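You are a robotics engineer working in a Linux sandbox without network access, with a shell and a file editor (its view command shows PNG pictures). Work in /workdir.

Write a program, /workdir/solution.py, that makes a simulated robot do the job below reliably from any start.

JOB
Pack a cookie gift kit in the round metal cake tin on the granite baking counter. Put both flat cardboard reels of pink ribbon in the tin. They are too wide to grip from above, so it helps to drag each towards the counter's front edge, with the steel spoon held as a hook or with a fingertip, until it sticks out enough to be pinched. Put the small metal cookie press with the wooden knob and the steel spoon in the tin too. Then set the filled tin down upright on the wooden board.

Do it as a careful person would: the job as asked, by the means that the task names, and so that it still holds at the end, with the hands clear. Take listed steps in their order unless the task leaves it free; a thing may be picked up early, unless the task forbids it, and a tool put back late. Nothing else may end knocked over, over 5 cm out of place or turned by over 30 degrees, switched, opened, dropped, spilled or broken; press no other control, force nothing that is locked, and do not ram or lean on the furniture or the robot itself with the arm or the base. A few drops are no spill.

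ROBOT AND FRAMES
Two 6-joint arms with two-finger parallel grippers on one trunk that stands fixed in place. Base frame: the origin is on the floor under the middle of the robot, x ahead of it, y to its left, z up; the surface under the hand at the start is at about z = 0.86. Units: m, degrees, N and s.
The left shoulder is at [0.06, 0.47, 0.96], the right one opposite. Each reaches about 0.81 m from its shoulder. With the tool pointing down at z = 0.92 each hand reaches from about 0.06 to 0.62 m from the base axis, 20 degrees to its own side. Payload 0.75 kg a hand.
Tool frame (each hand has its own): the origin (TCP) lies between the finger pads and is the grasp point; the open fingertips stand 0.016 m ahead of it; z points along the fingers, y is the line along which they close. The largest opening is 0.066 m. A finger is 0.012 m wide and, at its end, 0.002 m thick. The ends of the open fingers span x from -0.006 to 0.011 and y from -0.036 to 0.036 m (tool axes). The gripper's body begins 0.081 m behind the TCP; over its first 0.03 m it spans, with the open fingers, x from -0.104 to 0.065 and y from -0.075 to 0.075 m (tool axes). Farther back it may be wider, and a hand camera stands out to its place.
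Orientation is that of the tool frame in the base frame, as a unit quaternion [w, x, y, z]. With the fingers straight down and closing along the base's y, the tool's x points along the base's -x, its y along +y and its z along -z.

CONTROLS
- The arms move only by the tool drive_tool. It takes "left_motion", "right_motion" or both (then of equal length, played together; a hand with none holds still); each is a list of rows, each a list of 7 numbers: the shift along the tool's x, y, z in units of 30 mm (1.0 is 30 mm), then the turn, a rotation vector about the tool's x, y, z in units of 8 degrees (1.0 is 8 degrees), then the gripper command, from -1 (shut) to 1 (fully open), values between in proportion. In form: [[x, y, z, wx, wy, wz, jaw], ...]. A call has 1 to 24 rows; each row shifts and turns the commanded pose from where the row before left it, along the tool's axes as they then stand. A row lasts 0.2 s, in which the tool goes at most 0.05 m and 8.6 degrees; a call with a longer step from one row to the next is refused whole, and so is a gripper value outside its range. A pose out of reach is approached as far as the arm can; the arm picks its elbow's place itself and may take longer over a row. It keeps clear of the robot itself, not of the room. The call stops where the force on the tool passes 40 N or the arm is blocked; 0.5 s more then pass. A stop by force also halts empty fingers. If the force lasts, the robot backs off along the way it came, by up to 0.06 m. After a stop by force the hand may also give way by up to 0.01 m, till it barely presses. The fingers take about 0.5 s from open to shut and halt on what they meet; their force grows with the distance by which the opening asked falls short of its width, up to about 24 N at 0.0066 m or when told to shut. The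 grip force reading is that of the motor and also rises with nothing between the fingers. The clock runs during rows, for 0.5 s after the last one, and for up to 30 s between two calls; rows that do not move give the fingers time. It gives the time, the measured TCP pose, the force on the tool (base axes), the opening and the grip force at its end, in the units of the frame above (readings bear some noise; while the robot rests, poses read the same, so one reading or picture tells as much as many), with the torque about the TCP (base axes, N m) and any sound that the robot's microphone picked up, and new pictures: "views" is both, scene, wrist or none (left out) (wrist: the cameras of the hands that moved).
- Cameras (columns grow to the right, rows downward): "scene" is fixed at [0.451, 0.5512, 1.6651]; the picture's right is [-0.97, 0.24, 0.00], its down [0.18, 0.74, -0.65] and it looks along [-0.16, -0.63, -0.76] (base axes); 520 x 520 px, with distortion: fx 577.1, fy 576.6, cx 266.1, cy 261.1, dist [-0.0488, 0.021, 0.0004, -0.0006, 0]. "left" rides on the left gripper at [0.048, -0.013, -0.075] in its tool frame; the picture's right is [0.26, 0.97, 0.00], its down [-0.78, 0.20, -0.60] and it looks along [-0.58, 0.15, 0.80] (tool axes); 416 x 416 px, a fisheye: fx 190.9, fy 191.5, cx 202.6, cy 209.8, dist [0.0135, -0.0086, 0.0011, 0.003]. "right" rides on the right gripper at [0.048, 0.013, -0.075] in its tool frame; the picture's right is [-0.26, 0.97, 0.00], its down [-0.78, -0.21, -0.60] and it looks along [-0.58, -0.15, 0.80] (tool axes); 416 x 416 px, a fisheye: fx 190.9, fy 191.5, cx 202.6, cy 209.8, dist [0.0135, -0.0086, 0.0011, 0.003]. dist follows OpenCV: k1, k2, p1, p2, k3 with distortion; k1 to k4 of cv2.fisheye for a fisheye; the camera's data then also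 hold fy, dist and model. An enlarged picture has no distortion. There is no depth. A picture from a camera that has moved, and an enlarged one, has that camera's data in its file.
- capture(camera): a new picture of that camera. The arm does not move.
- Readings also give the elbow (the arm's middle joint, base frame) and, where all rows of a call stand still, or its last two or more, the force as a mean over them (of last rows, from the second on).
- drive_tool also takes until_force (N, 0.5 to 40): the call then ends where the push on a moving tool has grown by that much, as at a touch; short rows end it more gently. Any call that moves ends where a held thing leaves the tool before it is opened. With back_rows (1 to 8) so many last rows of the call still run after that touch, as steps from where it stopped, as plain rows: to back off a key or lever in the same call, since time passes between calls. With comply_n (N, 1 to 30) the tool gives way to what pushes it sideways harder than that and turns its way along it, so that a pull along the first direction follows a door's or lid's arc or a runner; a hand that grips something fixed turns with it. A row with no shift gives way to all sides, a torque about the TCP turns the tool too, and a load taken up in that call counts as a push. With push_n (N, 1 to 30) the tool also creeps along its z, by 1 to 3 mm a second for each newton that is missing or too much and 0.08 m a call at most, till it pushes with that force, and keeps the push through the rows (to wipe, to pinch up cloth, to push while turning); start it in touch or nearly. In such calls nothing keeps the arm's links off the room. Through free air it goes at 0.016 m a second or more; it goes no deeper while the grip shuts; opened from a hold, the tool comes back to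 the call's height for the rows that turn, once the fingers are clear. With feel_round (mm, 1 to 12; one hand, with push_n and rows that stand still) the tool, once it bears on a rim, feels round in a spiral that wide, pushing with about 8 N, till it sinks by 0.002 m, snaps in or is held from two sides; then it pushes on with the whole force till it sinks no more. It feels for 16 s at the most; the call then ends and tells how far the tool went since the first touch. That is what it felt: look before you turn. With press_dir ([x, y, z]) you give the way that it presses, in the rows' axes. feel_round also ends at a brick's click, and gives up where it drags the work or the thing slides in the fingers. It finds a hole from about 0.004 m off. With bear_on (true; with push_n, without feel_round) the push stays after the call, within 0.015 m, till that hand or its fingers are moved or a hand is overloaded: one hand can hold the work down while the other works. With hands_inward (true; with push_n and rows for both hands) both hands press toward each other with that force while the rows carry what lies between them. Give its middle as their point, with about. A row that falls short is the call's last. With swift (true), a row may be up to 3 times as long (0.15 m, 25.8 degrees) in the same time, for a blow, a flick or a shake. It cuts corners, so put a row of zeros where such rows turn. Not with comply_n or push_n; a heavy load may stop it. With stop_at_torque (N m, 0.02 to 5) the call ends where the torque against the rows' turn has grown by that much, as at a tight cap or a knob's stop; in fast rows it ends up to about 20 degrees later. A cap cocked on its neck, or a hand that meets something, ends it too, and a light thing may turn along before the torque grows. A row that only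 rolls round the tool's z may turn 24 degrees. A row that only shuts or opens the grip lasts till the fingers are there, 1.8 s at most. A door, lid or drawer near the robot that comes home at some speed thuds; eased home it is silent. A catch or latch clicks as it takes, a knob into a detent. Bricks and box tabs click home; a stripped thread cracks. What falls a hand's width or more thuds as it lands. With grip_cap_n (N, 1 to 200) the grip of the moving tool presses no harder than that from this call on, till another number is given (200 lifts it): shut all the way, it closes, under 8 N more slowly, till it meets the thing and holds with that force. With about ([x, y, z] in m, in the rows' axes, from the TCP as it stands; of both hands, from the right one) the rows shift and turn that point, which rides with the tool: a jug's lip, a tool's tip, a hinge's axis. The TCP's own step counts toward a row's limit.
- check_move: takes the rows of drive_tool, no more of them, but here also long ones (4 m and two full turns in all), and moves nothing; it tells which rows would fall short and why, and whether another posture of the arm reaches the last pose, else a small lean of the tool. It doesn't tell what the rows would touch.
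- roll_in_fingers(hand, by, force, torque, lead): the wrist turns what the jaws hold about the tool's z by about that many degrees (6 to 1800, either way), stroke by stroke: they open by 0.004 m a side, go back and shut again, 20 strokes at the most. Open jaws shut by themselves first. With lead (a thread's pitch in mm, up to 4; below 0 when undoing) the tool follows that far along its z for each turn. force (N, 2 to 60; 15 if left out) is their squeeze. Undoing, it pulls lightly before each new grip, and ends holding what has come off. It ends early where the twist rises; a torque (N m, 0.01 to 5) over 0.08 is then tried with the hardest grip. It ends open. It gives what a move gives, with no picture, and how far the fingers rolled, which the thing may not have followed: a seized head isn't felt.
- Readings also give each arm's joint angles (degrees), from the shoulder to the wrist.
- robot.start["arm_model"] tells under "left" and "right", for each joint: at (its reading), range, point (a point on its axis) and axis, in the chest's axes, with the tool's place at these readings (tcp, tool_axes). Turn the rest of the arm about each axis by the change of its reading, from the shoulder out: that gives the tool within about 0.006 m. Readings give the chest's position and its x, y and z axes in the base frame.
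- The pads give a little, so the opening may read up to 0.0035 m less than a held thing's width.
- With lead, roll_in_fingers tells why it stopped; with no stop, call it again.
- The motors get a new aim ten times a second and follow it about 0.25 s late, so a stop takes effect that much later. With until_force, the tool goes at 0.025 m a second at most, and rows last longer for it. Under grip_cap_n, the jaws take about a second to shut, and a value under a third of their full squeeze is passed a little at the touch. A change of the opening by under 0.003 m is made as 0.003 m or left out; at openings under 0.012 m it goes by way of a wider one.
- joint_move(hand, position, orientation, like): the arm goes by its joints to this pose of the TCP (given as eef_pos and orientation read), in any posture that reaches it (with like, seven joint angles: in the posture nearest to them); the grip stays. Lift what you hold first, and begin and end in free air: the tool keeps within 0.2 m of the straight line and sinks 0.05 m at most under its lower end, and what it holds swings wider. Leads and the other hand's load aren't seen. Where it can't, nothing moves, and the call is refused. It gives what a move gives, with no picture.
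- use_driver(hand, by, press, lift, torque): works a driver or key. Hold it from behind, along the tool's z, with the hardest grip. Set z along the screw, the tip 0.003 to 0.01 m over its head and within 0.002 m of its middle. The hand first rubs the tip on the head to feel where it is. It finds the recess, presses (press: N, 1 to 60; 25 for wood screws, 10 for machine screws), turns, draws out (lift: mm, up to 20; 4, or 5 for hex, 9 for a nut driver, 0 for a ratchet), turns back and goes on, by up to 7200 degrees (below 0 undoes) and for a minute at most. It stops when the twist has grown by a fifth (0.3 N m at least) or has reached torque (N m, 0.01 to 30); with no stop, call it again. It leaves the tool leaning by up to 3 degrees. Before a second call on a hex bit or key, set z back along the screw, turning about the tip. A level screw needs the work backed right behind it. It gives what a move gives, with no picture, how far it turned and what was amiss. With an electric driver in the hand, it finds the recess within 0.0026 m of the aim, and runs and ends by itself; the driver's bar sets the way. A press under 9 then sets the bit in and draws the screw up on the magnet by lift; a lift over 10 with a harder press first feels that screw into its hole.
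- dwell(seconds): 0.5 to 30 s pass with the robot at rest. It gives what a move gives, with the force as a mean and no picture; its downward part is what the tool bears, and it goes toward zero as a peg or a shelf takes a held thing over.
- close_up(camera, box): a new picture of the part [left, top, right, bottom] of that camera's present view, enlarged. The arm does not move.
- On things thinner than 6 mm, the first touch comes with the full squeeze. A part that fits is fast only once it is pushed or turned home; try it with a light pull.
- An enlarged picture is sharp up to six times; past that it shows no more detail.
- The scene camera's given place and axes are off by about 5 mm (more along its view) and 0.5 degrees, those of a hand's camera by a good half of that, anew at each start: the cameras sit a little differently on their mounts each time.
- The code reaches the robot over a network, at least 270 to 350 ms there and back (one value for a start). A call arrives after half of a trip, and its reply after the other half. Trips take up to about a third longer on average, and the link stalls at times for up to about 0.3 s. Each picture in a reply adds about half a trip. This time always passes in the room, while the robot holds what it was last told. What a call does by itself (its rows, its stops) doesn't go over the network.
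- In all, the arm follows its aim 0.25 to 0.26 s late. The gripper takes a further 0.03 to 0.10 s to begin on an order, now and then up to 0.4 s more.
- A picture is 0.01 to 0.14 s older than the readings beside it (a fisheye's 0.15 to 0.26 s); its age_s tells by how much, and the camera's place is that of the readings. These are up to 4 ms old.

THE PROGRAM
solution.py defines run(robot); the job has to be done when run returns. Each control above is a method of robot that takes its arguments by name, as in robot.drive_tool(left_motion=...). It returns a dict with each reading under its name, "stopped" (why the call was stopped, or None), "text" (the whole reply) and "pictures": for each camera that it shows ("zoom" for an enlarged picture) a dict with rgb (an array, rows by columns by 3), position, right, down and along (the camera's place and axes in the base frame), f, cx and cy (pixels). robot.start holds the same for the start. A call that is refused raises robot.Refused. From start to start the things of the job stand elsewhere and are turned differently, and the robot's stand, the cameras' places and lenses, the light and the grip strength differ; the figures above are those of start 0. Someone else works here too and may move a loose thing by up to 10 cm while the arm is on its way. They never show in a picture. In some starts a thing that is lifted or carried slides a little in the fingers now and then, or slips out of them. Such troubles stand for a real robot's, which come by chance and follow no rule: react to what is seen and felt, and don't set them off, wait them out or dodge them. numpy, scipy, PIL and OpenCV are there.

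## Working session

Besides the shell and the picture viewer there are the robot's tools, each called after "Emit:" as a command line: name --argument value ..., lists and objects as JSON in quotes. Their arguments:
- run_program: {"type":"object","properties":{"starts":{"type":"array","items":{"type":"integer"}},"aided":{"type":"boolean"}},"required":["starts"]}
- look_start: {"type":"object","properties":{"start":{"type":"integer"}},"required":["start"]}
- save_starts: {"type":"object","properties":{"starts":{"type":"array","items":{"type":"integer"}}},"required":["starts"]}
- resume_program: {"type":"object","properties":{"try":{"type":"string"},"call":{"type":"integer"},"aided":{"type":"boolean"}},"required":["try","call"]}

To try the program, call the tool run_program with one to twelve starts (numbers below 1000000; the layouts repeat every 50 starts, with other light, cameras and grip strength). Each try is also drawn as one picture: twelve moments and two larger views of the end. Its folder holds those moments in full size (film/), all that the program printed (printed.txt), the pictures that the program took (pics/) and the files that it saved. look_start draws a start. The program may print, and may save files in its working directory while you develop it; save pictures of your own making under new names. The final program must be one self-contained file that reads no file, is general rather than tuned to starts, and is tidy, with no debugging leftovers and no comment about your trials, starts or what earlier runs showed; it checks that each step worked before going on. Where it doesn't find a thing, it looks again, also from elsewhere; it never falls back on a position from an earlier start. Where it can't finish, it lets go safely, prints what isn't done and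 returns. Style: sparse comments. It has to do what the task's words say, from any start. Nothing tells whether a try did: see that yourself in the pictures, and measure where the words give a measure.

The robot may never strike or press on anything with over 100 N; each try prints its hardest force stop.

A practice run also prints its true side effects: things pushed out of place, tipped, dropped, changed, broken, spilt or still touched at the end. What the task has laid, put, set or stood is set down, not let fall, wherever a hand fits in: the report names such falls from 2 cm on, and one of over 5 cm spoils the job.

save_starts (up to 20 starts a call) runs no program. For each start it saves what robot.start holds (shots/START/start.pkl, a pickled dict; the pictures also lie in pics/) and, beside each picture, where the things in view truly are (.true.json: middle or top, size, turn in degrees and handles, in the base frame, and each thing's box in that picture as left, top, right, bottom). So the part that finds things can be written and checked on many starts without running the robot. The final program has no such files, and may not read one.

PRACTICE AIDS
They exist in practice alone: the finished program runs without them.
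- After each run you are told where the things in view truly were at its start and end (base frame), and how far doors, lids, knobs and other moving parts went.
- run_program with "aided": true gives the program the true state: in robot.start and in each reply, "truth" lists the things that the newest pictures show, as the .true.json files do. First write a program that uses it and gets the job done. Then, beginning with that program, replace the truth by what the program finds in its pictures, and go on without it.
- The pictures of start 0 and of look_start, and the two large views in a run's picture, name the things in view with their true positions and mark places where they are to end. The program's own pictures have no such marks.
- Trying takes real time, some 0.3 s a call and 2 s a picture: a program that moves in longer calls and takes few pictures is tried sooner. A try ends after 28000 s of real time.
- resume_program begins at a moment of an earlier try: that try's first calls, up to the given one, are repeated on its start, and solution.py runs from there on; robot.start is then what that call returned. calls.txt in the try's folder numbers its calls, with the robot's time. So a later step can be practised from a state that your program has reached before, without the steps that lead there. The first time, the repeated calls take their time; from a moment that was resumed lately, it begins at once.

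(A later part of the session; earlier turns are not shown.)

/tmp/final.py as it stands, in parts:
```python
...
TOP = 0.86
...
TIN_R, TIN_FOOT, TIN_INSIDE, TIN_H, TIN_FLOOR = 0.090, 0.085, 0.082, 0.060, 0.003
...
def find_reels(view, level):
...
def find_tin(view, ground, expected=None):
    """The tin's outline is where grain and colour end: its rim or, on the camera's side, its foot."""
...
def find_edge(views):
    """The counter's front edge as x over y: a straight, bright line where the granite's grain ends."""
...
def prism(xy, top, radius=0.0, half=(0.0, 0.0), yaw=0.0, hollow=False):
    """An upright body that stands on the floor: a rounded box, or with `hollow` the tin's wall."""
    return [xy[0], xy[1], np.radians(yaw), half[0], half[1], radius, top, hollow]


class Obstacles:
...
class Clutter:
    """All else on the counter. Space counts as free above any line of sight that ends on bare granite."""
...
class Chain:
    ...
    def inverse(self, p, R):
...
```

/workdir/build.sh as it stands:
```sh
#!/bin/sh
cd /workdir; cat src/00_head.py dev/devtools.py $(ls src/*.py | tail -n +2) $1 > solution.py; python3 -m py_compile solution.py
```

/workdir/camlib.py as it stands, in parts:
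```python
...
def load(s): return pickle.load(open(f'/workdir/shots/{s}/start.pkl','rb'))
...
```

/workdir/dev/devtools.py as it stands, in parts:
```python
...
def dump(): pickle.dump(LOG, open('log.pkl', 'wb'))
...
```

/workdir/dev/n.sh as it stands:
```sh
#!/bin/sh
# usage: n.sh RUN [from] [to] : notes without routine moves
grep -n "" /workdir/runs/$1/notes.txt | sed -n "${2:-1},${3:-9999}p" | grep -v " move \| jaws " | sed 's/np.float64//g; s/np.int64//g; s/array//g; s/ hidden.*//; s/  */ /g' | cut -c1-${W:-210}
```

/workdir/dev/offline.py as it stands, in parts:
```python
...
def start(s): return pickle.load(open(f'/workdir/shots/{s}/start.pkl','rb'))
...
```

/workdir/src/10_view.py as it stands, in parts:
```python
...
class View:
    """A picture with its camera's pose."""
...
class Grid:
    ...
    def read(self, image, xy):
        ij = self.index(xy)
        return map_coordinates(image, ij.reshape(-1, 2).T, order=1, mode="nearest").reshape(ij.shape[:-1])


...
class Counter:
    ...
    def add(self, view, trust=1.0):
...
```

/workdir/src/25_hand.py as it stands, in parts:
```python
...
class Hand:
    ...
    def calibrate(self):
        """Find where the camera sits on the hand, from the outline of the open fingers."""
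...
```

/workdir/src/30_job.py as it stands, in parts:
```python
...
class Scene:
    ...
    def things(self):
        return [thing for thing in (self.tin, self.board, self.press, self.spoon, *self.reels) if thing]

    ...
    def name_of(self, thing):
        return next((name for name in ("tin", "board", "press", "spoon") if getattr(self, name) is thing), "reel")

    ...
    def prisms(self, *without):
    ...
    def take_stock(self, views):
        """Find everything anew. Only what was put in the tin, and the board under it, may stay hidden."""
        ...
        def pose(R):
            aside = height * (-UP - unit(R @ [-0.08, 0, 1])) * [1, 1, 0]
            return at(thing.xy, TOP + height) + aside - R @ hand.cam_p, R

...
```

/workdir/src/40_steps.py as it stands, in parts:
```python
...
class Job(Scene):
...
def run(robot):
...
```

Emit:
run_program --starts '[45,46,47,48,49]' --aided false

```text
start 45: the program ran to its end; ended at 464 s after 226 calls; force stops 0; side effects: none; picture: runs/034_start45/film.png
truly, at the start (base frame, m): ribbon reel middle [0.319, -0.048, 0.871], turned 120.0 degrees; round cake tin middle [0.53, -0.13, 0.89], turned 90.0 degrees; ribbon reel middle [0.353, -0.163, 0.871], turned 73.0 degrees; star cookie press middle [0.443, 0.02, 0.88], turned 90.0 degrees; table spoon middle [0.35, 0.07, 0.863], turned 180.0 degrees; wooden spice board middle [0.5, 0.16, 0.866], turned -180.0 degrees; dish of apricot glaze middle [0.42, -0.37, 0.873], turned 90.0 degrees; stand mixer bowl middle [0.54, 0.33, 0.954], turned -90.0 degrees; stand mixer whisk middle [0.54, 0.35, 0.947], turned to 0.0 degrees (shut 0.0, open 360.0); stand mixer tilt head middle [0.598, 0.35, 1.15], turned to -0.0 degrees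 (shut 0.0, open 55.0)
truly, at the end (base frame, m): ribbon reel middle [0.51, 0.164, 0.886], turned -145.0 degrees; round cake tin middle [0.471, 0.147, 0.902], turned 158.0 degrees; ribbon reel middle [0.436, 0.177, 0.886], turned 178.0 degrees; star cookie press middle [0.469, 0.113, 0.895], turned 121.0 degrees; table spoon middle [0.497, 0.176, 0.921], turned -170.0 degrees; wooden spice board middle [0.5, 0.16, 0.866], turned -180.0 degrees; dish of apricot glaze middle [0.42, -0.37, 0.873], turned 90.0 degrees
truly, parts that move: stand mixer whisk turns from 0 (shut) to 360 (open) degrees: 0 at the start, 0 to 0 on the way, 0 at the end; stand mixer tilt head turns from 0 (shut) to 55 (open) degrees: -0 at the start, -0 to -0 on the way, -0 at the end; baking counter first drawer slides from 0 (shut) to 380 (open) mm: 0 at the start, 0 to 0 on the way, 0 at the end; stand mixer speed dial turns from 0 (shut) to 120 (open) degrees: 0 at the start, 0 to 0 on the way, 0 at the end; kitchen scale tare button slides from 0 (shut) to 2 (open) mm: -0 at the start, -0 to -0 on the way, -0 at the end; icing turntable plate turns from 0 (shut) to 360 (open) degrees: 0 at the start, 0 to 0 on the way, 0 at the end; baking counter second drawer slides from 0 (shut) to 380 (open) mm: 0 at the start, 0 to 0 on the way, 0 at the end; tart shell iron lid turns from 0 (shut) to 100 (open) degrees: -0 at the start, -0 to -0 on the way, -0 at the end
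the tin on the board: the tin is not in the fingers
Done.

start 46: the program ran to its end; ended at 522 s after 239 calls; force stops 0; side effects: none; picture: runs/034_start46/film.png
truly, at the start (base frame, m): ribbon reel middle [0.319, -0.116, 0.871], turned 106.0 degrees; round cake tin middle [0.48, -0.18, 0.89], turned 90.0 degrees; ribbon reel middle [0.263, -0.227, 0.871], turned -4.0 degrees; star cookie press middle [0.393, -0.03, 0.88], turned 90.0 degrees; table spoon middle [0.281, 0.039, 0.863], turned 97.0 degrees; wooden spice board middle [0.45, 0.11, 0.866], turned -180.0 degrees; dish of apricot glaze middle [0.37, -0.42, 0.873], turned 90.0 degrees; stand mixer bowl middle [0.49, 0.28, 0.954], turned -90.0 degrees; stand mixer whisk middle [0.49, 0.3, 0.947], turned to 0.0 degrees (shut 0.0, open 360.0); stand mixer tilt head middle [0.548, 0.3, 1.15], turned to -0.0 degrees (shut 0.0, open 55.0); stand mixer speed dial middle [0.64, 0.244, 1.01], turned to 0.0 degrees (shut 0.0, open 120.0); kitchen scale tare button middle [0.604, -0.075, 0.879], slid to -0.0 (shut 0.0, open 0.002); stand mixer middle [0.538, 0.3, 0.977], turned -90.0 degrees; plain layer gateau middle [0.65, -0.38, 0.978], turned 90.0 degrees; baking counter second drawer middle [0.408, -0.31, 0.716], slid to 0.0 (shut 0.0, open 0.38); pastry brush middle [0.37, -0.55, 0.866], turned 180.0 degrees
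truly, at the end (base frame, m): ribbon reel middle [0.485, -0.124, 0.874], turned 147.0 degrees; round cake tin middle [0.498, -0.16, 0.89], turned 91.0 degrees; ribbon reel middle [0.539, -0.175, 0.874], turned 22.0 degrees; star cookie press middle [0.47, -0.187, 0.883], turned 103.0 degrees; table spoon middle [0.52, -0.183, 0.909], turned 129.0 degrees; wooden spice board middle [0.45, 0.11, 0.866], turned -180.0 degrees; dish of apricot glaze middle [0.37, -0.42, 0.873], turned 90.0 degrees; stand mixer whisk middle [0.49, 0.3, 0.947], turned to 0.0 degrees (shut 0.0, open 360.0); stand mixer bowl middle [0.49, 0.28, 0.954], turned -90.0 degrees; pastry brush middle [0.37, -0.55, 0.866], turned 180.0 degrees; stand mixer tilt head middle [0.548, 0.3, 1.15], turned to -0.0 degrees (shut 0.0, open 55.0)
truly, parts that move: stand mixer whisk turns from 0 (shut) to 360 (open) degrees: 0 at the start, 0 to 0 on the way, 0 at the end; stand mixer tilt head turns from 0 (shut) to 55 (open) degrees: -0 at the start, -0 to -0 on the way, -0 at the end; stand mixer speed dial turns from 0 (shut) to 120 (open) degrees: 0 at the start, 0 to 0 on the way, 0 at the end; kitchen scale tare button slides from 0 (shut) to 2 (open) mm: -0 at the start, -0 to -0 on the way, -0 at the end; baking counter second drawer slides from 0 (shut) to 380 (open) mm: 0 at the start, 0 to 0 on the way, 0 at the end; baking counter first drawer slides from 0 (shut) to 380 (open) mm: 0 at the start, 0 to 0 on the way, 0 at the end; icing turntable plate turns from 0 (shut) to 360 (open) degrees: 0 at the start, 0 to 0 on the way, 0 at the end
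the tin on the board: the tin cannot be carried to the board
the tin on the board: the tin cannot be carried to the board
the tin on the board: the tin cannot be carried to the board
the tin on the board: the tin cannot be carried to the board
the tin on the board: the tin cannot be carried to the board
Not done: the tin on the board

start 47: the program ran to its end; ended at 415 s after 196 calls; force stops 0; side effects: none; picture: runs/034_start47/film.png
truly, at the start (base frame, m): ribbon reel middle [0.321, -0.106, 0.871], turned -49.0 degrees; round cake tin middle [0.48, -0.18, 0.89], turned 90.0 degrees; ribbon reel middle [0.369, -0.324, 0.871], turned -7.0 degrees; star cookie press middle [0.446, -0.016, 0.88], turned -155.0 degrees; table spoon middle [0.261, 0.071, 0.863], turned -70.0 degrees; wooden spice board middle [0.45, 0.11, 0.866], turned -180.0 degrees; dish of apricot glaze middle [0.37, -0.42, 0.873], turned 90.0 degrees; stand mixer bowl middle [0.49, 0.28, 0.954], turned -90.0 degrees; stand mixer whisk middle [0.49, 0.3, 0.947], turned to 0.0 degrees (shut 0.0, open 360.0); stand mixer tilt head middle [0.548, 0.3, 1.15], turned to -0.0 degrees (shut 0.0, open 55.0); kitchen scale tare button middle [0.604, -0.075, 0.879], slid to -0.0 (shut 0.0, open 0.002); stand mixer speed dial middle [0.64, 0.244, 1.01], turned to 0.0 degrees (shut 0.0, open 120.0); plain layer gateau middle [0.65, -0.38, 0.978], turned 90.0 degrees; baking counter second drawer middle [0.408, -0.31, 0.716], slid to 0.0 (shut 0.0, open 0.38); icing turntable plate middle [0.65, -0.38, 0.946], turned to 0.0 degrees (shut 0.0, open 360.0); stand mixer middle [0.538, 0.3, 0.977], turned -90.0 degrees
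truly, at the end (base frame, m): ribbon reel middle [0.471, 0.106, 0.886], turned 39.0 degrees; round cake tin middle [0.431, 0.097, 0.902], turned 151.0 degrees; ribbon reel middle [0.399, 0.125, 0.886], turned 95.0 degrees; star cookie press middle [0.404, 0.052, 0.895], turned 24.0 degrees; table spoon middle [0.453, 0.092, 0.92], turned 159.0 degrees; wooden spice board middle [0.45, 0.11, 0.866], turned -180.0 degrees; dish of apricot glaze middle [0.37, -0.42, 0.873], turned 90.0 degrees; stand mixer whisk middle [0.49, 0.3, 0.947], turned to 0.0 degrees (shut 0.0, open 360.0); stand mixer bowl middle [0.49, 0.28, 0.954], turned -90.0 degrees
truly, parts that move: stand mixer whisk turns from 0 (shut) to 360 (open) degrees: 0 at the start, 0 to 0 on the way, 0 at the end; stand mixer tilt head turns from 0 (shut) to 55 (open) degrees: -0 at the start, -0 to -0 on the way, -0 at the end; kitchen scale tare button slides from 0 (shut) to 2 (open) mm: -0 at the start, -0 to -0 on the way, -0 at the end; stand mixer speed dial turns from 0 (shut) to 120 (open) degrees: 0 at the start, 0 to 0 on the way, 0 at the end; baking counter second drawer slides from 0 (shut) to 380 (open) mm: 0 at the start, 0 to 0 on the way, 0 at the end; icing turntable plate turns from 0 (shut) to 360 (open) degrees: 0 at the start, 0 to 0 on the way, 0 at the end; baking counter first drawer slides from 0 (shut) to 380 (open) mm: 0 at the start, 0 to 0 on the way, 0 at the end
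Done.

start 48: the program ran to its end; ended at 411 s after 199 calls; force stops 0; side effects: none; picture: runs/034_start48/film.png
truly, at the start (base frame, m): ribbon reel middle [0.3, -0.06, 0.871], turned -112.0 degrees; round cake tin middle [0.47, -0.186, 0.89], turned -2.0 degrees; ribbon reel middle [0.289, -0.239, 0.871], turned -79.0 degrees; star cookie press middle [0.407, 0.025, 0.88], turned -66.0 degrees; table spoon middle [0.29, 0.096, 0.863], turned 97.0 degrees; wooden spice board middle [0.45, 0.16, 0.866], turned -180.0 degrees; dish of apricot glaze middle [0.37, -0.37, 0.873], turned 90.0 degrees; stand mixer bowl middle [0.49, 0.33, 0.954], turned -90.0 degrees; stand mixer whisk middle [0.49, 0.35, 0.947], turned to 0.0 degrees (shut 0.0, open 360.0); stand mixer tilt head middle [0.548, 0.35, 1.15], turned to -0.0 degrees (shut 0.0, open 55.0); plain layer gateau middle [0.65, -0.33, 0.978], turned 90.0 degrees; icing turntable plate middle [0.65, -0.33, 0.946], turned to 0.0 degrees (shut 0.0, open 360.0); baking counter second drawer middle [0.408, -0.26, 0.716], slid to 0.0 (shut 0.0, open 0.38); pastry brush middle [0.37, -0.5, 0.866], turned 180.0 degrees; icing turntable middle [0.65, -0.33, 0.9], turned -90.0 degrees; stand mixer speed dial middle [0.64, 0.294, 1.01], turned to 0.0 degrees (shut 0.0, open 120.0)
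truly, at the end (base frame, m): ribbon reel middle [0.395, 0.178, 0.886], turned -11.0 degrees; round cake tin middle [0.425, 0.15, 0.902], turned 58.0 degrees; ribbon reel middle [0.468, 0.16, 0.886], turned 6.0 degrees; star cookie press middle [0.412, 0.107, 0.895], turned 116.0 degrees; table spoon middle [0.448, 0.135, 0.92], turned 148.0 degrees; wooden spice board middle [0.45, 0.16, 0.866], turned -180.0 degrees; dish of apricot glaze middle [0.37, -0.37, 0.873], turned 90.0 degrees; pastry brush middle [0.37, -0.5, 0.866], turned 180.0 degrees; stand mixer bowl middle [0.49, 0.33, 0.954], turned -90.0 degrees; stand mixer whisk middle [0.49, 0.35, 0.947], turned to 0.0 degrees (shut 0.0, open 360.0)
truly, parts that move: stand mixer whisk turns from 0 (shut) to 360 (open) degrees: 0 at the start, 0 to 0 on the way, 0 at the end; stand mixer tilt head turns from 0 (shut) to 55 (open) degrees: -0 at the start, -0 to -0 on the way, -0 at the end; icing turntable plate turns from 0 (shut) to 360 (open) degrees: 0 at the start, 0 to 0 on the way, 0 at the end; baking counter second drawer slides from 0 (shut) to 380 (open) mm: 0 at the start, 0 to 0 on the way, 0 at the end; stand mixer speed dial turns from 0 (shut) to 120 (open) degrees: 0 at the start, 0 to 0 on the way, 0 at the end; baking counter first drawer slides from 0 (shut) to 380 (open) mm: 0 at the start, 0 to 0 on the way, 0 at the end; kitchen scale tare button slides from 0 (shut) to 2 (open) mm: -0 at the start, -0 to -0 on the way, -0 at the end; tart shell iron lid turns from 0 (shut) to 100 (open) degrees: -0 at the start, -0 to -0 on the way, -0 at the end
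Done.

start 49: the program ran to its end; ended at 492 s after 240 calls; force stops 0; side effects: none; picture: runs/034_start49/film.png
truly, at the start (base frame, m): ribbon reel middle [0.346, -0.115, 0.871], turned 79.0 degrees; round cake tin middle [0.53, -0.13, 0.89], turned 90.0 degrees; ribbon reel middle [0.34, -0.233, 0.871], turned 12.0 degrees; star cookie press middle [0.487, 0.031, 0.88], turned 113.0 degrees; table spoon middle [0.295, 0.053, 0.863], turned -93.0 degrees; wooden spice board middle [0.5, 0.16, 0.866], turned -180.0 degrees; dish of apricot glaze middle [0.42, -0.37, 0.873], turned 90.0 degrees; pastry brush middle [0.42, -0.5, 0.866], turned 180.0 degrees; stand mixer bowl middle [0.54, 0.33, 0.954], turned -90.0 degrees; stand mixer whisk middle [0.54, 0.35, 0.947], turned to 0.0 degrees (shut 0.0, open 360.0); baking counter second drawer middle [0.458, -0.26, 0.716], slid to 0.0 (shut 0.0, open 0.38); stand mixer tilt head middle [0.598, 0.35, 1.15], turned to -0.0 degrees (shut 0.0, open 55.0); plain layer gateau middle [0.7, -0.33, 0.978], turned 90.0 degrees; kitchen scale tare button middle [0.654, -0.025, 0.879], slid to -0.0 (shut 0.0, open 0.002); icing turntable plate middle [0.7, -0.33, 0.946], turned to 0.0 degrees (shut 0.0, open 360.0)
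truly, at the end (base frame, m): ribbon reel middle [0.444, 0.185, 0.886], turned -166.0 degrees; round cake tin middle [0.47, 0.151, 0.902], turned 155.0 degrees; ribbon reel middle [0.513, 0.166, 0.886], turned 100.0 degrees; star cookie press middle [0.453, 0.123, 0.895], turned -97.0 degrees; table spoon middle [0.5, 0.159, 0.92], turned 155.0 degrees; wooden spice board middle [0.5, 0.16, 0.866], turned 180.0 degrees; dish of apricot glaze middle [0.42, -0.37, 0.873], turned 90.0 degrees
truly, parts that move: stand mixer whisk turns from 0 (shut) to 360 (open) degrees: 0 at the start, 0 to 0 on the way, 0 at the end; baking counter second drawer slides from 0 (shut) to 380 (open) mm: 0 at the start, 0 to 0 on the way, 0 at the end; stand mixer tilt head turns from 0 (shut) to 55 (open) degrees: -0 at the start, -0 to -0 on the way, -0 at the end; kitchen scale tare button slides from 0 (shut) to 2 (open) mm: -0 at the start, -0 to -0 on the way, -0 at the end; icing turntable plate turns from 0 (shut) to 360 (open) degrees: 0 at the start, 0 to 0 on the way, 0 at the end; baking counter first drawer slides from 0 (shut) to 380 (open) mm: 0 at the start, 0 to 0 on the way, 0 at the end; stand mixer speed dial turns from 0 (shut) to 120 (open) degrees: 0 at the start, 0 to 0 on the way, 0 at the end; tart shell iron lid turns from 0 (shut) to 100 (open) degrees: -0 at the start, -0 to -0 on the way, -0 at the end
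the press has moved
the press has moved
the press has moved
the press has moved
the press has moved
the press has moved
Done.
```

View /workdir/runs/034_start46/film.png

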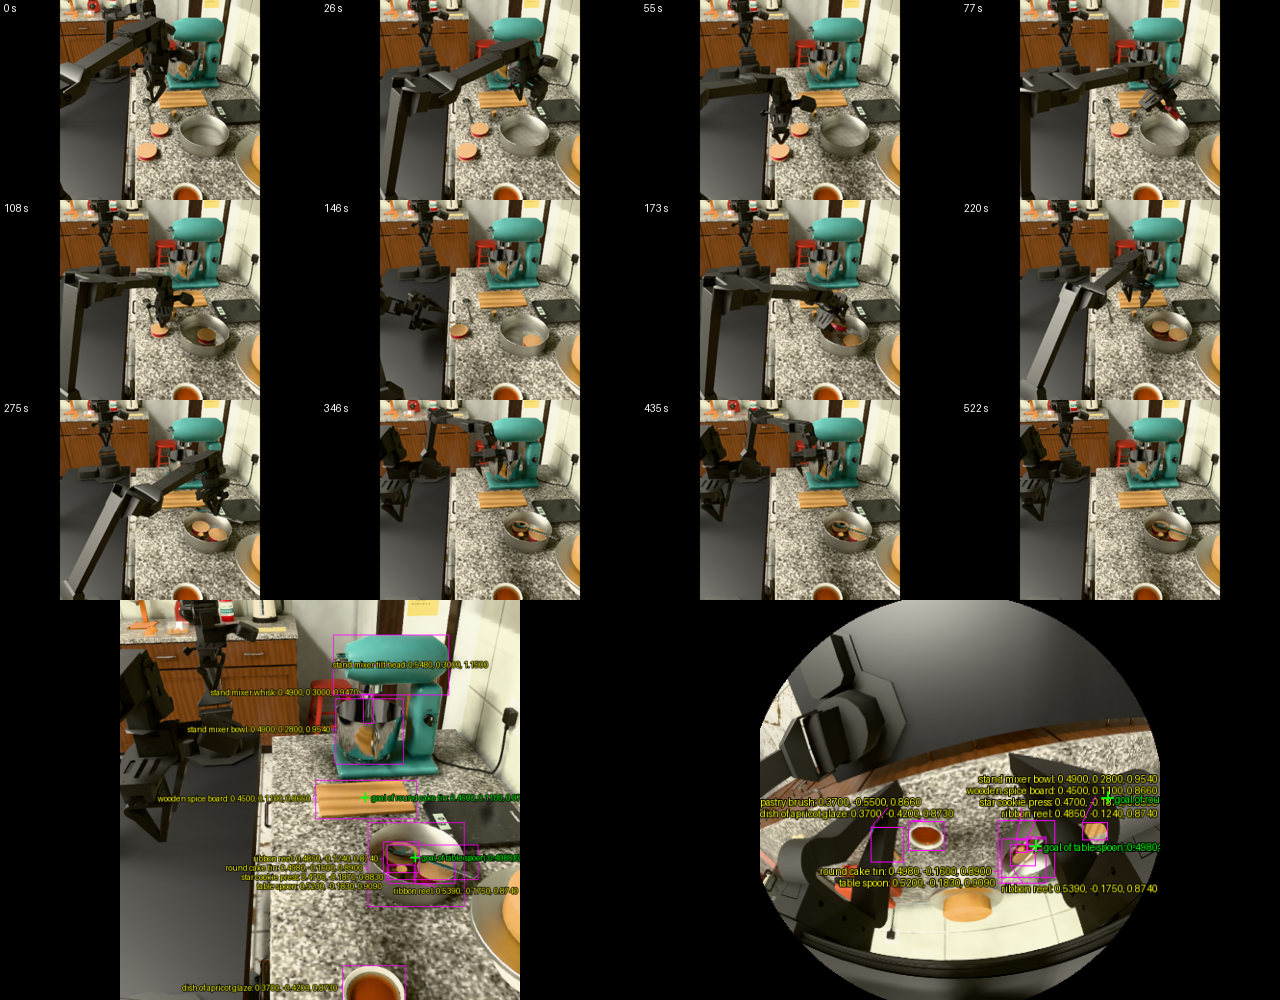

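```bash
cd /workdir && ./build.sh && cat dev/state.py dev/offline.py dev/devtools.py; ls runs/034_start46
```

```text
exec(open('/workdir/dev/offline.py').read())
class FakeRobot:
    def __init__(s,n): s.start=start(n)
def clutter_from(height):
    c=Clutter.__new__(Clutter); c.grid=Grid(0.1,0.8,-0.6,0.5,0.01); c.height=height
    c.distance=(distance_transform_edt(np.arange(46)>=height[...,None])-0.5)*0.01
    return c
def truth_of(n):
    out={}
    for f in glob.glob(f'/workdir/shots/{n}/pics/*.true.json'):
        for t in json.load(open(f))['things']:
            out.setdefault(t['name'],[])
            if 'centre' in t and not any(apart(t['centre'],u['centre'])<0.01 for u in out[t['name']]): out[t['name']].append(t)
    return out
import re
def job_at(run,k):
    """A Job as it stood at log entry k, with things placed by the truth."""
    n=int(run.split('start')[1]); L=loadlog(run); J=Job(FakeRobot(n if n<40 else 0))
    J.clutter=clutter_from([d for d in L if d['tag']=='clutter'][0]['height'])
    line=[l for l in open(f'/workdir/runs/{run}/notes.txt') if l.startswith('survey')][0]
    J.edge=np.poly1d([float(x) for x in re.search(r'\[(.*?)\]',line).group(1).split()])
    return J,L
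def put(hand,d):
    hand.q=d['q']; hand.read_p,hand.read_R=d['read']; hand.width=d['width']
    hand.rest_p=d['pose'][0]-hand.read_p; hand.rest_R=d['pose'][1]@hand.read_R.T
import sys;sys.path.append("/workdir")
import glob,pickle,json,time,sys
from PIL import Image,ImageDraw
for _f in sorted(glob.glob('/workdir/src/*.py')): exec(compile(open(_f).read(),_f,'exec'))
def note(*a): pass
def keep(*a,**k): pass
def mm(v): return (np.asarray(v) * 1000).round(1)
def deg(R): return np.degrees(rotvec(R)).round(1)
def mkview(d):
    v=View.__new__(View);v.__dict__.update(d['view'] if 'view' in d else d)
    for k in ('rgb','usable'):
        if isinstance(getattr(v,k),bytes): setattr(v,k,cv2.imdecode(np.frombuffer(getattr(v,k),np.uint8),-1))
    return v
def loadlog(p): return pickle.load(open(glob.glob(f'/workdir/runs/{p}/log.pkl')[0],'rb'))
def start(s): return pickle.load(open(f'/workdir/shots/{s}/start.pkl','rb'))
def sheet(ims,cols,path='/workdir/pics/a.png'):
    ims=[i if isinstance(i,Image.Image) else Image.fromarray(np.clip(i,0,255).astype(np.uint8)) for i in ims]
    w=max(i.size[0] for i in ims)+3;h=max(i.size[1] for i in ims)+3
    o=Image.new('RGB',(w*cols,h*((len(ims)+cols-1)//cols)))
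    for k,i in enumerate(ims):o.paste(i,(w*(k%cols),h*(k//cols)))
    o.save(path)
np.set_printoptions(suppress=True,linewidth=170)

import pickle, copy
LOG = []
CLOCK = [0.0]
NOTES = open("notes.txt", "w")
def note(*a): print(*a, file=NOTES, flush=True)
def mm(v): return (np.asarray(v) * 1000).round(1)
def deg(R): return np.degrees(rotvec(R)).round(1)
def keep(tag, hand, view, **kw):
    d = dict(tag=tag, view=dict(view.__dict__), **kw)
    for k in ("rgb", "usable"): d["view"][k] = cv2.imencode(".png", d["view"][k])[1].tobytes()
    if hand is not None:
        d.update(hand=hand.name, q=hand.q, read=(hand.read_p, hand.read_R), pose=hand.pose(), width=hand.width, cam=(hand.cam_p, hand.cam_R))
    LOG.append(d)
def dump(): pickle.dump(LOG, open('log.pkl', 'wb'))
def T(o, name): return [np.array(t['centre']) for t in o['truth'] if t['name'] == name]
def scene_zoom(robot, X, half, tag='scene'):
    sc = View(robot.start['pictures']['scene'])
    u, v = sc.pixels(X); h = max(half / np.linalg.norm(X - sc.p) * sc.f[0], 30)
    u, v = np.clip([u, v], h, 520 - h)
    o = robot.close_up(camera='scene', box=[int(u - h), int(v - h), int(u + h), int(v + h)])
    z = View(o['pictures']['zoom']); keep(tag, None, z, truth=o.get('truth')); return z, o
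calls.txt
film
film.png
pics
printed.txt
solution.py
```

Emit:
run_program --starts '[45,46,49]' --aided true

```text
start 45: the program ran to its end; ended at 448 s after 220 calls; force stops 0; side effects: none; picture: runs/035_start45/film.png
truly, at the start (base frame, m): ribbon reel middle [0.319, -0.048, 0.871], turned 120.0 degrees; round cake tin middle [0.53, -0.13, 0.89], turned 90.0 degrees; ribbon reel middle [0.353, -0.163, 0.871], turned 73.0 degrees; star cookie press middle [0.443, 0.02, 0.88], turned 90.0 degrees; table spoon middle [0.35, 0.07, 0.863], turned 180.0 degrees; wooden spice board middle [0.5, 0.16, 0.866], turned -180.0 degrees; dish of apricot glaze middle [0.42, -0.37, 0.873], turned 90.0 degrees; stand mixer bowl middle [0.54, 0.33, 0.954], turned -90.0 degrees; stand mixer whisk middle [0.54, 0.35, 0.947], turned to 0.0 degrees (shut 0.0, open 360.0); stand mixer tilt head middle [0.598, 0.35, 1.15], turned to -0.0 degrees (shut 0.0, open 55.0)
truly, at the end (base frame, m): ribbon reel middle [0.513, 0.157, 0.886], turned -150.0 degrees; round cake tin middle [0.472, 0.149, 0.902], turned 150.0 degrees; ribbon reel middle [0.445, 0.184, 0.886], turned 175.0 degrees; star cookie press middle [0.459, 0.117, 0.895], turned 123.0 degrees; table spoon middle [0.494, 0.159, 0.919], turned 170.0 degrees; wooden spice board middle [0.5, 0.16, 0.866], turned -180.0 degrees; dish of apricot glaze middle [0.42, -0.37, 0.873], turned 90.0 degrees
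truly, parts that move: stand mixer whisk turns from 0 (shut) to 360 (open) degrees: 0 at the start, 0 to 0 on the way, 0 at the end; stand mixer tilt head turns from 0 (shut) to 55 (open) degrees: -0 at the start, -0 to -0 on the way, -0 at the end; baking counter first drawer slides from 0 (shut) to 380 (open) mm: 0 at the start, 0 to 0 on the way, 0 at the end; stand mixer speed dial turns from 0 (shut) to 120 (open) degrees: 0 at the start, 0 to 0 on the way, 0 at the end; kitchen scale tare button slides from 0 (shut) to 2 (open) mm: -0 at the start, -0 to -0 on the way, -0 at the end; icing turntable plate turns from 0 (shut) to 360 (open) degrees: 0 at the start, 0 to 0 on the way, 0 at the end; baking counter second drawer slides from 0 (shut) to 380 (open) mm: 0 at the start, 0 to 0 on the way, 0 at the end; tart shell iron lid turns from 0 (shut) to 100 (open) degrees: -0 at the start, -0 to -0 on the way, -0 at the end
the press has moved
the spoon in the tin: the spoon does not show in the tin
Done.

start 46: the program ran to its end; ended at 437 s after 219 calls; force stops 0; side effects: none; picture: runs/035_start46/film.png
truly, at the start (base frame, m): ribbon reel middle [0.319, -0.116, 0.871], turned 106.0 degrees; round cake tin middle [0.48, -0.18, 0.89], turned 90.0 degrees; ribbon reel middle [0.263, -0.227, 0.871], turned -4.0 degrees; star cookie press middle [0.393, -0.03, 0.88], turned 90.0 degrees; table spoon middle [0.281, 0.039, 0.863], turned 97.0 degrees; wooden spice board middle [0.45, 0.11, 0.866], turned -180.0 degrees; dish of apricot glaze middle [0.37, -0.42, 0.873], turned 90.0 degrees; stand mixer bowl middle [0.49, 0.28, 0.954], turned -90.0 degrees; stand mixer whisk middle [0.49, 0.3, 0.947], turned to 0.0 degrees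 (shut 0.0, open 360.0); stand mixer tilt head middle [0.548, 0.3, 1.15], turned to -0.0 degrees (shut 0.0, open 55.0); stand mixer speed dial middle [0.64, 0.244, 1.01], turned to 0.0 degrees (shut 0.0, open 120.0); kitchen scale tare button middle [0.604, -0.075, 0.879], slid to -0.0 (shut 0.0, open 0.002); stand mixer middle [0.538, 0.3, 0.977], turned -90.0 degrees; plain layer gateau middle [0.65, -0.38, 0.978], turned 90.0 degrees; baking counter second drawer middle [0.408, -0.31, 0.716], slid to 0.0 (shut 0.0, open 0.38); pastry brush middle [0.37, -0.55, 0.866], turned 180.0 degrees
truly, at the end (base frame, m): ribbon reel middle [0.407, 0.135, 0.886], turned -178.0 degrees; round cake tin middle [0.432, 0.101, 0.902], turned 121.0 degrees; ribbon reel middle [0.475, 0.112, 0.886], turned 32.0 degrees; star cookie press middle [0.421, 0.059, 0.895], turned 123.0 degrees; table spoon middle [0.449, 0.075, 0.921], turned 121.0 degrees; wooden spice board middle [0.45, 0.11, 0.866], turned 180.0 degrees; dish of apricot glaze middle [0.37, -0.42, 0.873], turned 90.0 degrees; stand mixer whisk middle [0.49, 0.3, 0.947], turned to 0.0 degrees (shut 0.0, open 360.0); stand mixer bowl middle [0.49, 0.28, 0.954], turned -90.0 degrees; pastry brush middle [0.37, -0.55, 0.866], turned 180.0 degrees; stand mixer tilt head middle [0.548, 0.3, 1.15], turned to -0.0 degrees (shut 0.0, open 55.0)
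truly, parts that move: stand mixer whisk turns from 0 (shut) to 360 (open) degrees: 0 at the start, 0 to 0 on the way, 0 at the end; stand mixer tilt head turns from 0 (shut) to 55 (open) degrees: -0 at the start, -0 to -0 on the way, -0 at the end; stand mixer speed dial turns from 0 (shut) to 120 (open) degrees: 0 at the start, 0 to 0 on the way, 0 at the end; kitchen scale tare button slides from 0 (shut) to 2 (open) mm: -0 at the start, -0 to -0 on the way, -0 at the end; baking counter second drawer slides from 0 (shut) to 380 (open) mm: 0 at the start, 0 to 0 on the way, 0 at the end; baking counter first drawer slides from 0 (shut) to 380 (open) mm: 0 at the start, 0 to 0 on the way, 0 at the end; icing turntable plate turns from 0 (shut) to 360 (open) degrees: 0 at the start, 0 to 0 on the way, 0 at the end
Done.

start 49: the program ran to its end; ended at 452 s after 222 calls; force stops 0; side effects: none; picture: runs/035_start49/film.png
truly, at the start (base frame, m): ribbon reel middle [0.346, -0.115, 0.871], turned 79.0 degrees; round cake tin middle [0.53, -0.13, 0.89], turned 90.0 degrees; ribbon reel middle [0.34, -0.233, 0.871], turned 12.0 degrees; star cookie press middle [0.487, 0.031, 0.88], turned 113.0 degrees; table spoon middle [0.295, 0.053, 0.863], turned -93.0 degrees; wooden spice board middle [0.5, 0.16, 0.866], turned -180.0 degrees; dish of apricot glaze middle [0.42, -0.37, 0.873], turned 90.0 degrees; pastry brush middle [0.42, -0.5, 0.866], turned 180.0 degrees; stand mixer bowl middle [0.54, 0.33, 0.954], turned -90.0 degrees; stand mixer whisk middle [0.54, 0.35, 0.947], turned to 0.0 degrees (shut 0.0, open 360.0); baking counter second drawer middle [0.458, -0.26, 0.716], slid to 0.0 (shut 0.0, open 0.38); stand mixer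 tilt head middle [0.598, 0.35, 1.15], turned to -0.0 degrees (shut 0.0, open 55.0); plain layer gateau middle [0.7, -0.33, 0.978], turned 90.0 degrees; kitchen scale tare button middle [0.654, -0.025, 0.879], slid to -0.0 (shut 0.0, open 0.002); icing turntable plate middle [0.7, -0.33, 0.946], turned to 0.0 degrees (shut 0.0, open 360.0)
truly, at the end (base frame, m): ribbon reel middle [0.465, 0.176, 0.886], turned 174.0 degrees; round cake tin middle [0.487, 0.139, 0.902], turned 142.0 degrees; ribbon reel middle [0.53, 0.142, 0.886], turned 83.0 degrees; star cookie press middle [0.463, 0.095, 0.895], turned -108.0 degrees; table spoon middle [0.513, 0.122, 0.921], turned 139.0 degrees; wooden spice board middle [0.5, 0.16, 0.866], turned -180.0 degrees; dish of apricot glaze middle [0.42, -0.37, 0.873], turned 90.0 degrees
truly, parts that move: stand mixer whisk turns from 0 (shut) to 360 (open) degrees: 0 at the start, 0 to 0 on the way, 0 at the end; baking counter second drawer slides from 0 (shut) to 380 (open) mm: 0 at the start, 0 to 0 on the way, 0 at the end; stand mixer tilt head turns from 0 (shut) to 55 (open) degrees: -0 at the start, -0 to -0 on the way, -0 at the end; kitchen scale tare button slides from 0 (shut) to 2 (open) mm: -0 at the start, -0 to -0 on the way, -0 at the end; icing turntable plate turns from 0 (shut) to 360 (open) degrees: 0 at the start, 0 to 0 on the way, 0 at the end; baking counter first drawer slides from 0 (shut) to 380 (open) mm: 0 at the start, 0 to 0 on the way, 0 at the end; stand mixer speed dial turns from 0 (shut) to 120 (open) degrees: 0 at the start, 0 to 0 on the way, 0 at the end; tart shell iron lid turns from 0 (shut) to 100 (open) degrees: -0 at the start, -0 to -0 on the way, -0 at the end
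the reel has moved
the press has moved
the press has moved
the press has moved
the press has moved
Done.
```

```bash
cd /workdir && head -c 1200 runs/034_start46/calls.txt; echo; ls runs/034_start46/pics | head -8; ls runs/034_start46/pics | wc -l; cat runs/034_start46/pics/$(ls runs/034_start46/pics | grep json | sed -n 10p); ls dev
```

```text
1 0.4 s close_up
2 1.0 s close_up
3 3.2 s drive_tool
4 5.4 s drive_tool
5 5.7 s close_up
6 6.2 s close_up
7 8.4 s drive_tool
8 9.6 s drive_tool
9 12.0 s drive_tool
10 13.2 s drive_tool
11 15.6 s drive_tool
12 16.8 s drive_tool
13 19.8 s drive_tool
14 22.0 s drive_tool
15 23.2 s drive_tool
16 25.5 s drive_tool
17 26.7 s drive_tool
18 29.1 s drive_tool
19 30.3 s drive_tool
20 38.7 s drive_tool
21 39.9 s drive_tool
22 42.5 s drive_tool
23 44.0 s drive_tool
24 45.4 s drive_tool
25 46.6 s drive_tool
26 49.8 s drive_tool
27 52.2 s drive_tool
28 53.6 s drive_tool
29 54.8 s drive_tool
30 60.4 s drive_tool
31 61.6 s drive_tool
32 63.7 s drive_tool
33 65.2 s drive_tool
34 66.1 s drive_tool
35 67.7 s drive_tool
36 69.1 s drive_tool
37 72.3 s drive_tool
38 73.5 s drive_tool
39 77.4 s drive_tool
40 78.6 s drive_tool
41 81.0 s drive_tool
42 82.8 s drive_tool
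43 83.8 s drive_tool
44 85.0 s drive_tool
45 87.1 s drive_tool
46 91.5 s drive_tool
47 93.3 s drive_tool
48 94.5 s drive_tool
49 95.7 s drive_tool
50 101.5 s drive_tool
51 102.7 s drive_tool
52 105.4 s drive_tool
53 106.8 s drive_tool
54 107.8 s drive_tool
55 108.8 s drive_tool
56 110.2 s drive_tool
57 111.4 s drive_tool
58 116.0 s drive_too
000_left.json
000_left.png
000_right.json
000_right.png
000_scene.json
000_scene.png
001_zoom.json
001_zoom.png
138
{"position": [0.2776, 0.0385, 1.1418], "right": [-0.2343, 0.9719, -0.0247], "down": [0.7454, 0.1959, 0.6373], "along": [0.6241, 0.1309, -0.7703], "f": 190.9, "cx": 202.6, "cy": 209.8, "fy": 191.5, "dist": [0.0135, -0.0086, 0.0011, 0.003], "model": "fisheye", "age_s": 0.202}base.py
bc.py
bench.py
br.py
bs.py
bs2.py
bsi.py
bt.py
bt2.py
cam_part.py
carryf.py
devtools.py
e1.py
e2.py
e3.py
e4.py
e5.py
e6.py
e7.py
ed.py
fitfinger.py
inject.py
lay.py
lint.py
m.sh
mv.py
mv2.py
n.sh
offline.py
plotlib.py
probe_stop.py
shallow.py
show.py
spoon_cases.pkl
state.py
sw.py
sw2.py
t1.py
t2.py
t3.py
tr.py
```

```bash
cd /workdir && sh dev/n.sh 035_start46 | grep "survey\|=====\|TROUBLE\|MOVED\|seen tin\|carry\|lay \|goals\|STOPPED" | cut -c1-200
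```

```text
19:survey [-0.006 0.217] [('tin', ([ 0.4796, -0.1723]), 0.27, 0), ('board', ([0.4475, 0.122 ]), 1.57, 0), ('press', ([ 0.3886, -0.0196]), (0.23), 0), ('spoon', ([0.2791, 0.0509]), 1.27, 97), ('reel', 
22:===== both reels in the tin
26: seen tin [ 0.4799 -0.1724] 0 0.02 gone 0.3
42:===== both reels in the tin
44:lay ((0), 24.749031505860845, 10) 13.6
56:lay ((0), 24.749031505860845, 10) 13.6
59: seen tin [ 0.4799 -0.1723] 0 0.04 gone 0.3
71: seen tin [ 0.4799 -0.1719] 0 0.48 gone 0.5
74:===== both reels in the tin
78: seen tin [ 0.4782 -0.1691] 0 0.02 gone 3.3
92: seen tin [ 0.4794 -0.1716] 0 0.02 gone 0.6
96:===== both reels in the tin
100: seen tin [ 0.4808 -0.1718] 0 0.17 gone 0.9
109: seen tin [ 0.4798 -0.1726] 0 0.2 gone 0.7
122:lay ((45), 42.56679943068173, 10) 1.5
133:lay ((45), 42.56679943068173, 10) 1.5
136: seen tin [ 0.479 -0.1727] 0 0.04 gone 1.2
150: seen tin [ 0.4799 -0.1698] 0 0.26 gone 2.1
154:===== the press in the tin
157: seen tin [ 0.4809 -0.1702] 0 0.14 gone 2.0
168: seen tin [ 0.4836 -0.1683] 0 0.16 gone 5.1
172: seen tin [ 0.4813 -0.1694] 0 0.22 gone 2.9
182: seen tin [ 0.4817 -0.1697] 0 0.24 gone 2.8
189: seen tin [ 0.4801 -0.1687] 0 0.03 gone 3.2
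202: seen tin [ 0.4795 -0.1715] 0 0.15 gone 0.7
211: seen tin [ 0.4816 -0.1701] 0 0.31 gone 2.5
215:===== the spoon in the tin
233: seen tin [ 0.4813 -0.1706] 0 0.09 gone 0.6
245: seen tin [ 0.4821 -0.17 ] 0 0.28 gone 0.6
249:===== the tin on the board
254: seen tin [ 0.4825 -0.1712] 0 0.02 gone 1.3
257:goals [[0.434, 0.112], [0.426, 0.112], [0.426, 0.122]] [(3.0), (3.0), (-5.0), (-5.0), (-5.0), (-5.0)]
258:carry right (-144.59256378326106, -90, 0) [ 0.33 -0.06] 0
262: seen tin [ 0.4829 -0.1701] 0 0.28 gone 0.8
267: seen tin [ 0.4816 -0.1705] 0 0.17 gone 1.4
293: seen tin [ 0.3291 -0.0566] 0 0.15 gone 3.5
296:===== the tin on the board
301: seen tin [ 0.3284 -0.0603] 0 0.06 gone 3.7
303:goals [[0.433, 0.112], [0.425, 0.112], [0.425, 0.122]] [(3.0), (3.0), (-5.0), (-5.0), (-5.0), (-5.0)]
304:carry left (147.0600979649747, 90, 0) [0.433 0.112] 30
307: seen tin [ 0.3288 -0.0574] 0 0.41 gone 0.8
312: seen tin [ 0.3293 -0.0572] 0 0.23 gone 0.5
335: seen tin [0.4314 0.1126] 0 0.23 gone 1.7
340: seen tin [0.4334 0.1105] 0 0.11 gone 2.9
```

Emit:
save_starts --starts '[45,46,49]'

```text
shots/45: start.pkl, pics/000_scene.true.json, pics/000_right.true.json, pics/000_left.true.json
shots/46: start.pkl, pics/000_scene.true.json, pics/000_right.true.json, pics/000_left.true.json
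shots/49: start.pkl, pics/000_scene.true.json, pics/000_right.true.json, pics/000_left.true.json
```

```bash
cd /workdir && ls runs/034_start46/pics | grep png | tr '\n' ' '; ls runs/034_start46/film
```

```text
000_left.png 000_right.png 000_scene.png 001_zoom.png 002_zoom.png 006_zoom.png 007_zoom.png 009_left.png 012_left.png 014_left.png 018_right.png 021_right.png 023_right.png 026_right.png 031_right.png 036_right.png 040_right.png 049_right.png 052_right.png 063_right.png 066_right.png 073_right.png 078_right.png 081_right.png 089_right.png 092_right.png 100_right.png 103_right.png 112_right.png 115_right.png 124_right.png 126_right.png 134_right.png 137_right.png 147_right.png 159_right.png 162_right.png 173_right.png 182_right.png 187_left.png 192_left.png 194_left.png 197_right.png 200_right.png 202_right.png 207_left.png 211_left.png 213_left.png 217_right.png 219_right.png 221_right.png 226_left.png 230_left.png 232_left.png 236_right.png 238_right.png 240_right.png 245_left.png 249_left.png 251_left.png 254_right.png 257_right.png 259_right.png 263_left.png 268_left.png 270_left.png 273_right.png 275_right.png 277_right.png 00_0s.png
01_26s.png
02_55s.png
03_77s.png
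04_108s.png
05_146s.png
06_173s.png
07_220s.png
08_275s.png
09_346s.png
10_435s.png
11_522s.png
```

```bash
cd /workdir && cat > dev/replay.py <<'E'
exec(open('/workdir/dev/offline.py').read())
class Replay:
    """Feeds the pictures of a run without a log to a Job."""
    def __init__(s,run):
        s.dir=f'/workdir/runs/{run}/pics/'; s.start=start(int(run.split('start')[1]))
        s.files=sorted(f.split('/')[-1][:-4] for f in glob.glob(s.dir+'*.png'))
        s.job=J=Job(s)
        J.counter.add(View(s.start['pictures']['scene']),0.3)
        for f in s.files:
            if 'zoom' in f: J.counter.add(View(s.pic(f)))
        s.looks=[f for f in s.files if not f.startswith('000') and 'zoom' not in f]
    def pic(s,f):
        d=json.load(open(s.dir+f+'.json')); d['rgb']=np.array(Image.open(s.dir+f+'.png').convert('RGB')); return d
    def look(s,f,width=0.066):
        J=s.job; hand=getattr(J,f.split('_')[1]); pic=s.pic(f); v=View(pic)
        v0=View(s.start['pictures'][hand.name]); st=s.start
        w,x,y,z=st[hand.name+'_orientation']; R0=Rotation.from_quat([x,y,z,w]).as_matrix()
        camp=R0.T@(v0.p-np.array(st[hand.name+'_eef_pos']))
        R=v.R@hand.cam_R.T; p=v.p-R@camp; q=hand.chain.inverse(p,R)
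        def drive(rows,**k):
            hand.read_p,hand.read_R,hand.q,hand.width=p,R,q,width
            return {'pictures':{hand.name:pic}}
        hand.drive=drive
        return hand,hand.look()
    def survey(s):
        J=s.job; views=[]
        for f in s.looks[:6]:
            hand,v=s.look(f); hand.open_views.append(v)
            if v.located: views.append(v); J.counter.add(v)
        J.edge=find_edge(views); J.take_stock(views)
        J.clutter=Clutter(views,J.edge,Obstacles(J.prisms()+[prism(J.tin.xy,TOP,TIN_R)]))
        for h in J.hands: h.calibrate()
        s.views=views
        return J
E
cat > /tmp/r1.py <<'E'
exec(open('/workdir/dev/replay.py').read())
r=Replay('034_start46'); J=r.survey()
print([(J.name_of(t),t.xy.round(3)) for t in J.things()])
for f in r.looks[6:33]:
    hand,v=r.look(f)
    print(f,v.located,hand.pose()[0].round(3),[(t.xy.round(3).tolist(),round(t.sure,2)) for t in find_tin(v,J.ground)],[(t.xy.round(3).tolist(),round(t.sure,2)) for t in find_reels(v,J.level)])
pickle.dump((J.clutter,J.edge,J.board.xy,J.board.yaw,[(h.offsets,h.rest_p,h.rest_R) for h in J.hands]),open('/tmp/c46.pkl','wb'))
E
python3 /tmp/r1.py
```

```text
Traceback (most recent call last):
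  File "/tmp/r1.py", line 2, in <module>
    r=Replay('034_start46'); J=r.survey()
                               ~~~~~~~~^^
  File "<string>", line 28, in survey
  File "<string>", line 24, in look
  File "/workdir/src/25_hand.py", line 161, in look
    note(self.name, "look", len(LOG), view.located, "pos", p.round(4), "surprise", mm(p - before[0]), deg(R @ before[1].T), "hidden", mm(p - self.read_p), deg(R @ self.read_R.T))  #DEV
                                ^^^
NameError: name 'LOG' is not defined
```

```bash
cd /workdir && sed -i '1a LOG=[]' dev/replay.py && python3 /tmp/r1.py
```

```text
[('tin', array([ 0.48 , -0.172])), ('board', array([0.448, 0.122])), ('press', array([ 0.389, -0.02 ])), ('spoon', array([0.279, 0.051])), ('reel', array([ 0.316, -0.107])), ('reel', array([ 0.262, -0.222]))]
026_right 173 [ 0.273 -0.223  0.956] [] [([0.261, -0.22], np.float64(0.61)), ([0.316, -0.108], np.float64(0.2))]
031_right 82 [ 0.275 -0.22   0.901] [] [([0.262, -0.218], np.float64(0.46))]
036_right 154 [ 0.246 -0.219  0.964] [] [([0.234, -0.219], np.float64(0.5))]
040_right 155 [ 0.16  -0.216  0.945] [] [([0.233, -0.219], np.float64(0.2)), ([0.313, -0.11], np.float64(0.05))]
049_right 112 [ 0.267 -0.215  0.933] [] []
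052_right 60 [ 0.486 -0.161  1.015] [] []
063_right 112 [ 0.463 -0.147  1.021] [([0.48, -0.172], 0.43)] [([0.496, -0.165], np.float64(0.4))]
066_right 152 [ 0.328 -0.105  0.956] [] [([0.316, -0.107], np.float64(0.57)), ([0.494, -0.164], np.float64(0.1))]
073_right 87 [ 0.331 -0.107  0.902] [] [([0.317, -0.107], np.float64(0.45))]
078_right 126 [ 0.247 -0.106  0.964] [] [([0.495, -0.164], np.float64(0.06)), ([0.233, -0.107], np.float64(0.5))]
081_right 84 [ 0.495 -0.163  0.963] [([0.48, -0.172], 0.13)] [([0.495, -0.165], np.float64(0.52))]
089_right 81 [ 0.507 -0.2    0.962] [([0.48, -0.172], 0.19)] [([0.508, -0.204], np.float64(0.47))]
092_right 121 [ 0.157 -0.102  0.946] [] [([0.232, -0.108], np.float64(0.2))]
100_right 85 [ 0.268 -0.104  0.932] [] []
103_right 45 [ 0.461 -0.138  1.013] [] []
112_right 100 [ 0.437 -0.116  1.019] [([0.479, -0.171], 0.2)] [([0.506, -0.201], np.float64(0.27)), ([0.466, -0.135], np.float64(0.28))]
115_right 112 [ 0.5   -0.197  0.956] [([0.48, -0.171], 0.1)] [([0.507, -0.203], np.float64(0.43)), ([0.695, -0.358], np.float64(0.04))]
124_right 94 [ 0.521 -0.175  0.959] [([0.49, -0.16], 0.11)] [([0.528, -0.178], np.float64(0.38))]
126_right 86 [ 0.522 -0.172  0.96 ] [([0.49, -0.16], 0.07)] [([0.528, -0.178], np.float64(0.35)), ([0.515, 0.05], np.float64(0.04))]
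134_right 86 [ 0.533 -0.161  0.96 ] [] [([0.538, -0.167], np.float64(0.34)), ([0.518, 0.129], np.float64(0.03)), ([0.517, 0.053], np.float64(0.05))]
137_right 138 [ 0.393 -0.018  0.952] [([0.498, -0.151], 0.03)] [([0.539, -0.167], np.float64(0.07))]
147_right 93 [ 0.467 -0.179  0.981] [([0.498, -0.152], 0.05)] []
159_right 120 [ 0.446 -0.154  1.012] [([0.499, -0.151], 0.34)] [([0.54, -0.167], np.float64(0.26)), ([0.484, -0.117], np.float64(0.21)), ([0.384, 0.054], np.float64(0.06))]
162_right 165 [0.276 0.059 0.958] [] [([0.358, 0.079], np.float64(0.13)), ([0.356, 0.133], np.float64(0.11))]
173_right 89 [ 0.512 -0.17   1.002] [] [([0.393, 0.052], np.float64(0.05)), ([0.54, -0.167], np.float64(0.28))]
182_right 118 [ 0.485 -0.154  1.035] [([0.499, -0.152], 0.22)] [([0.539, -0.168], np.float64(0.24))]
187_left 148 [0.422 0.097 1.019] [] []
```

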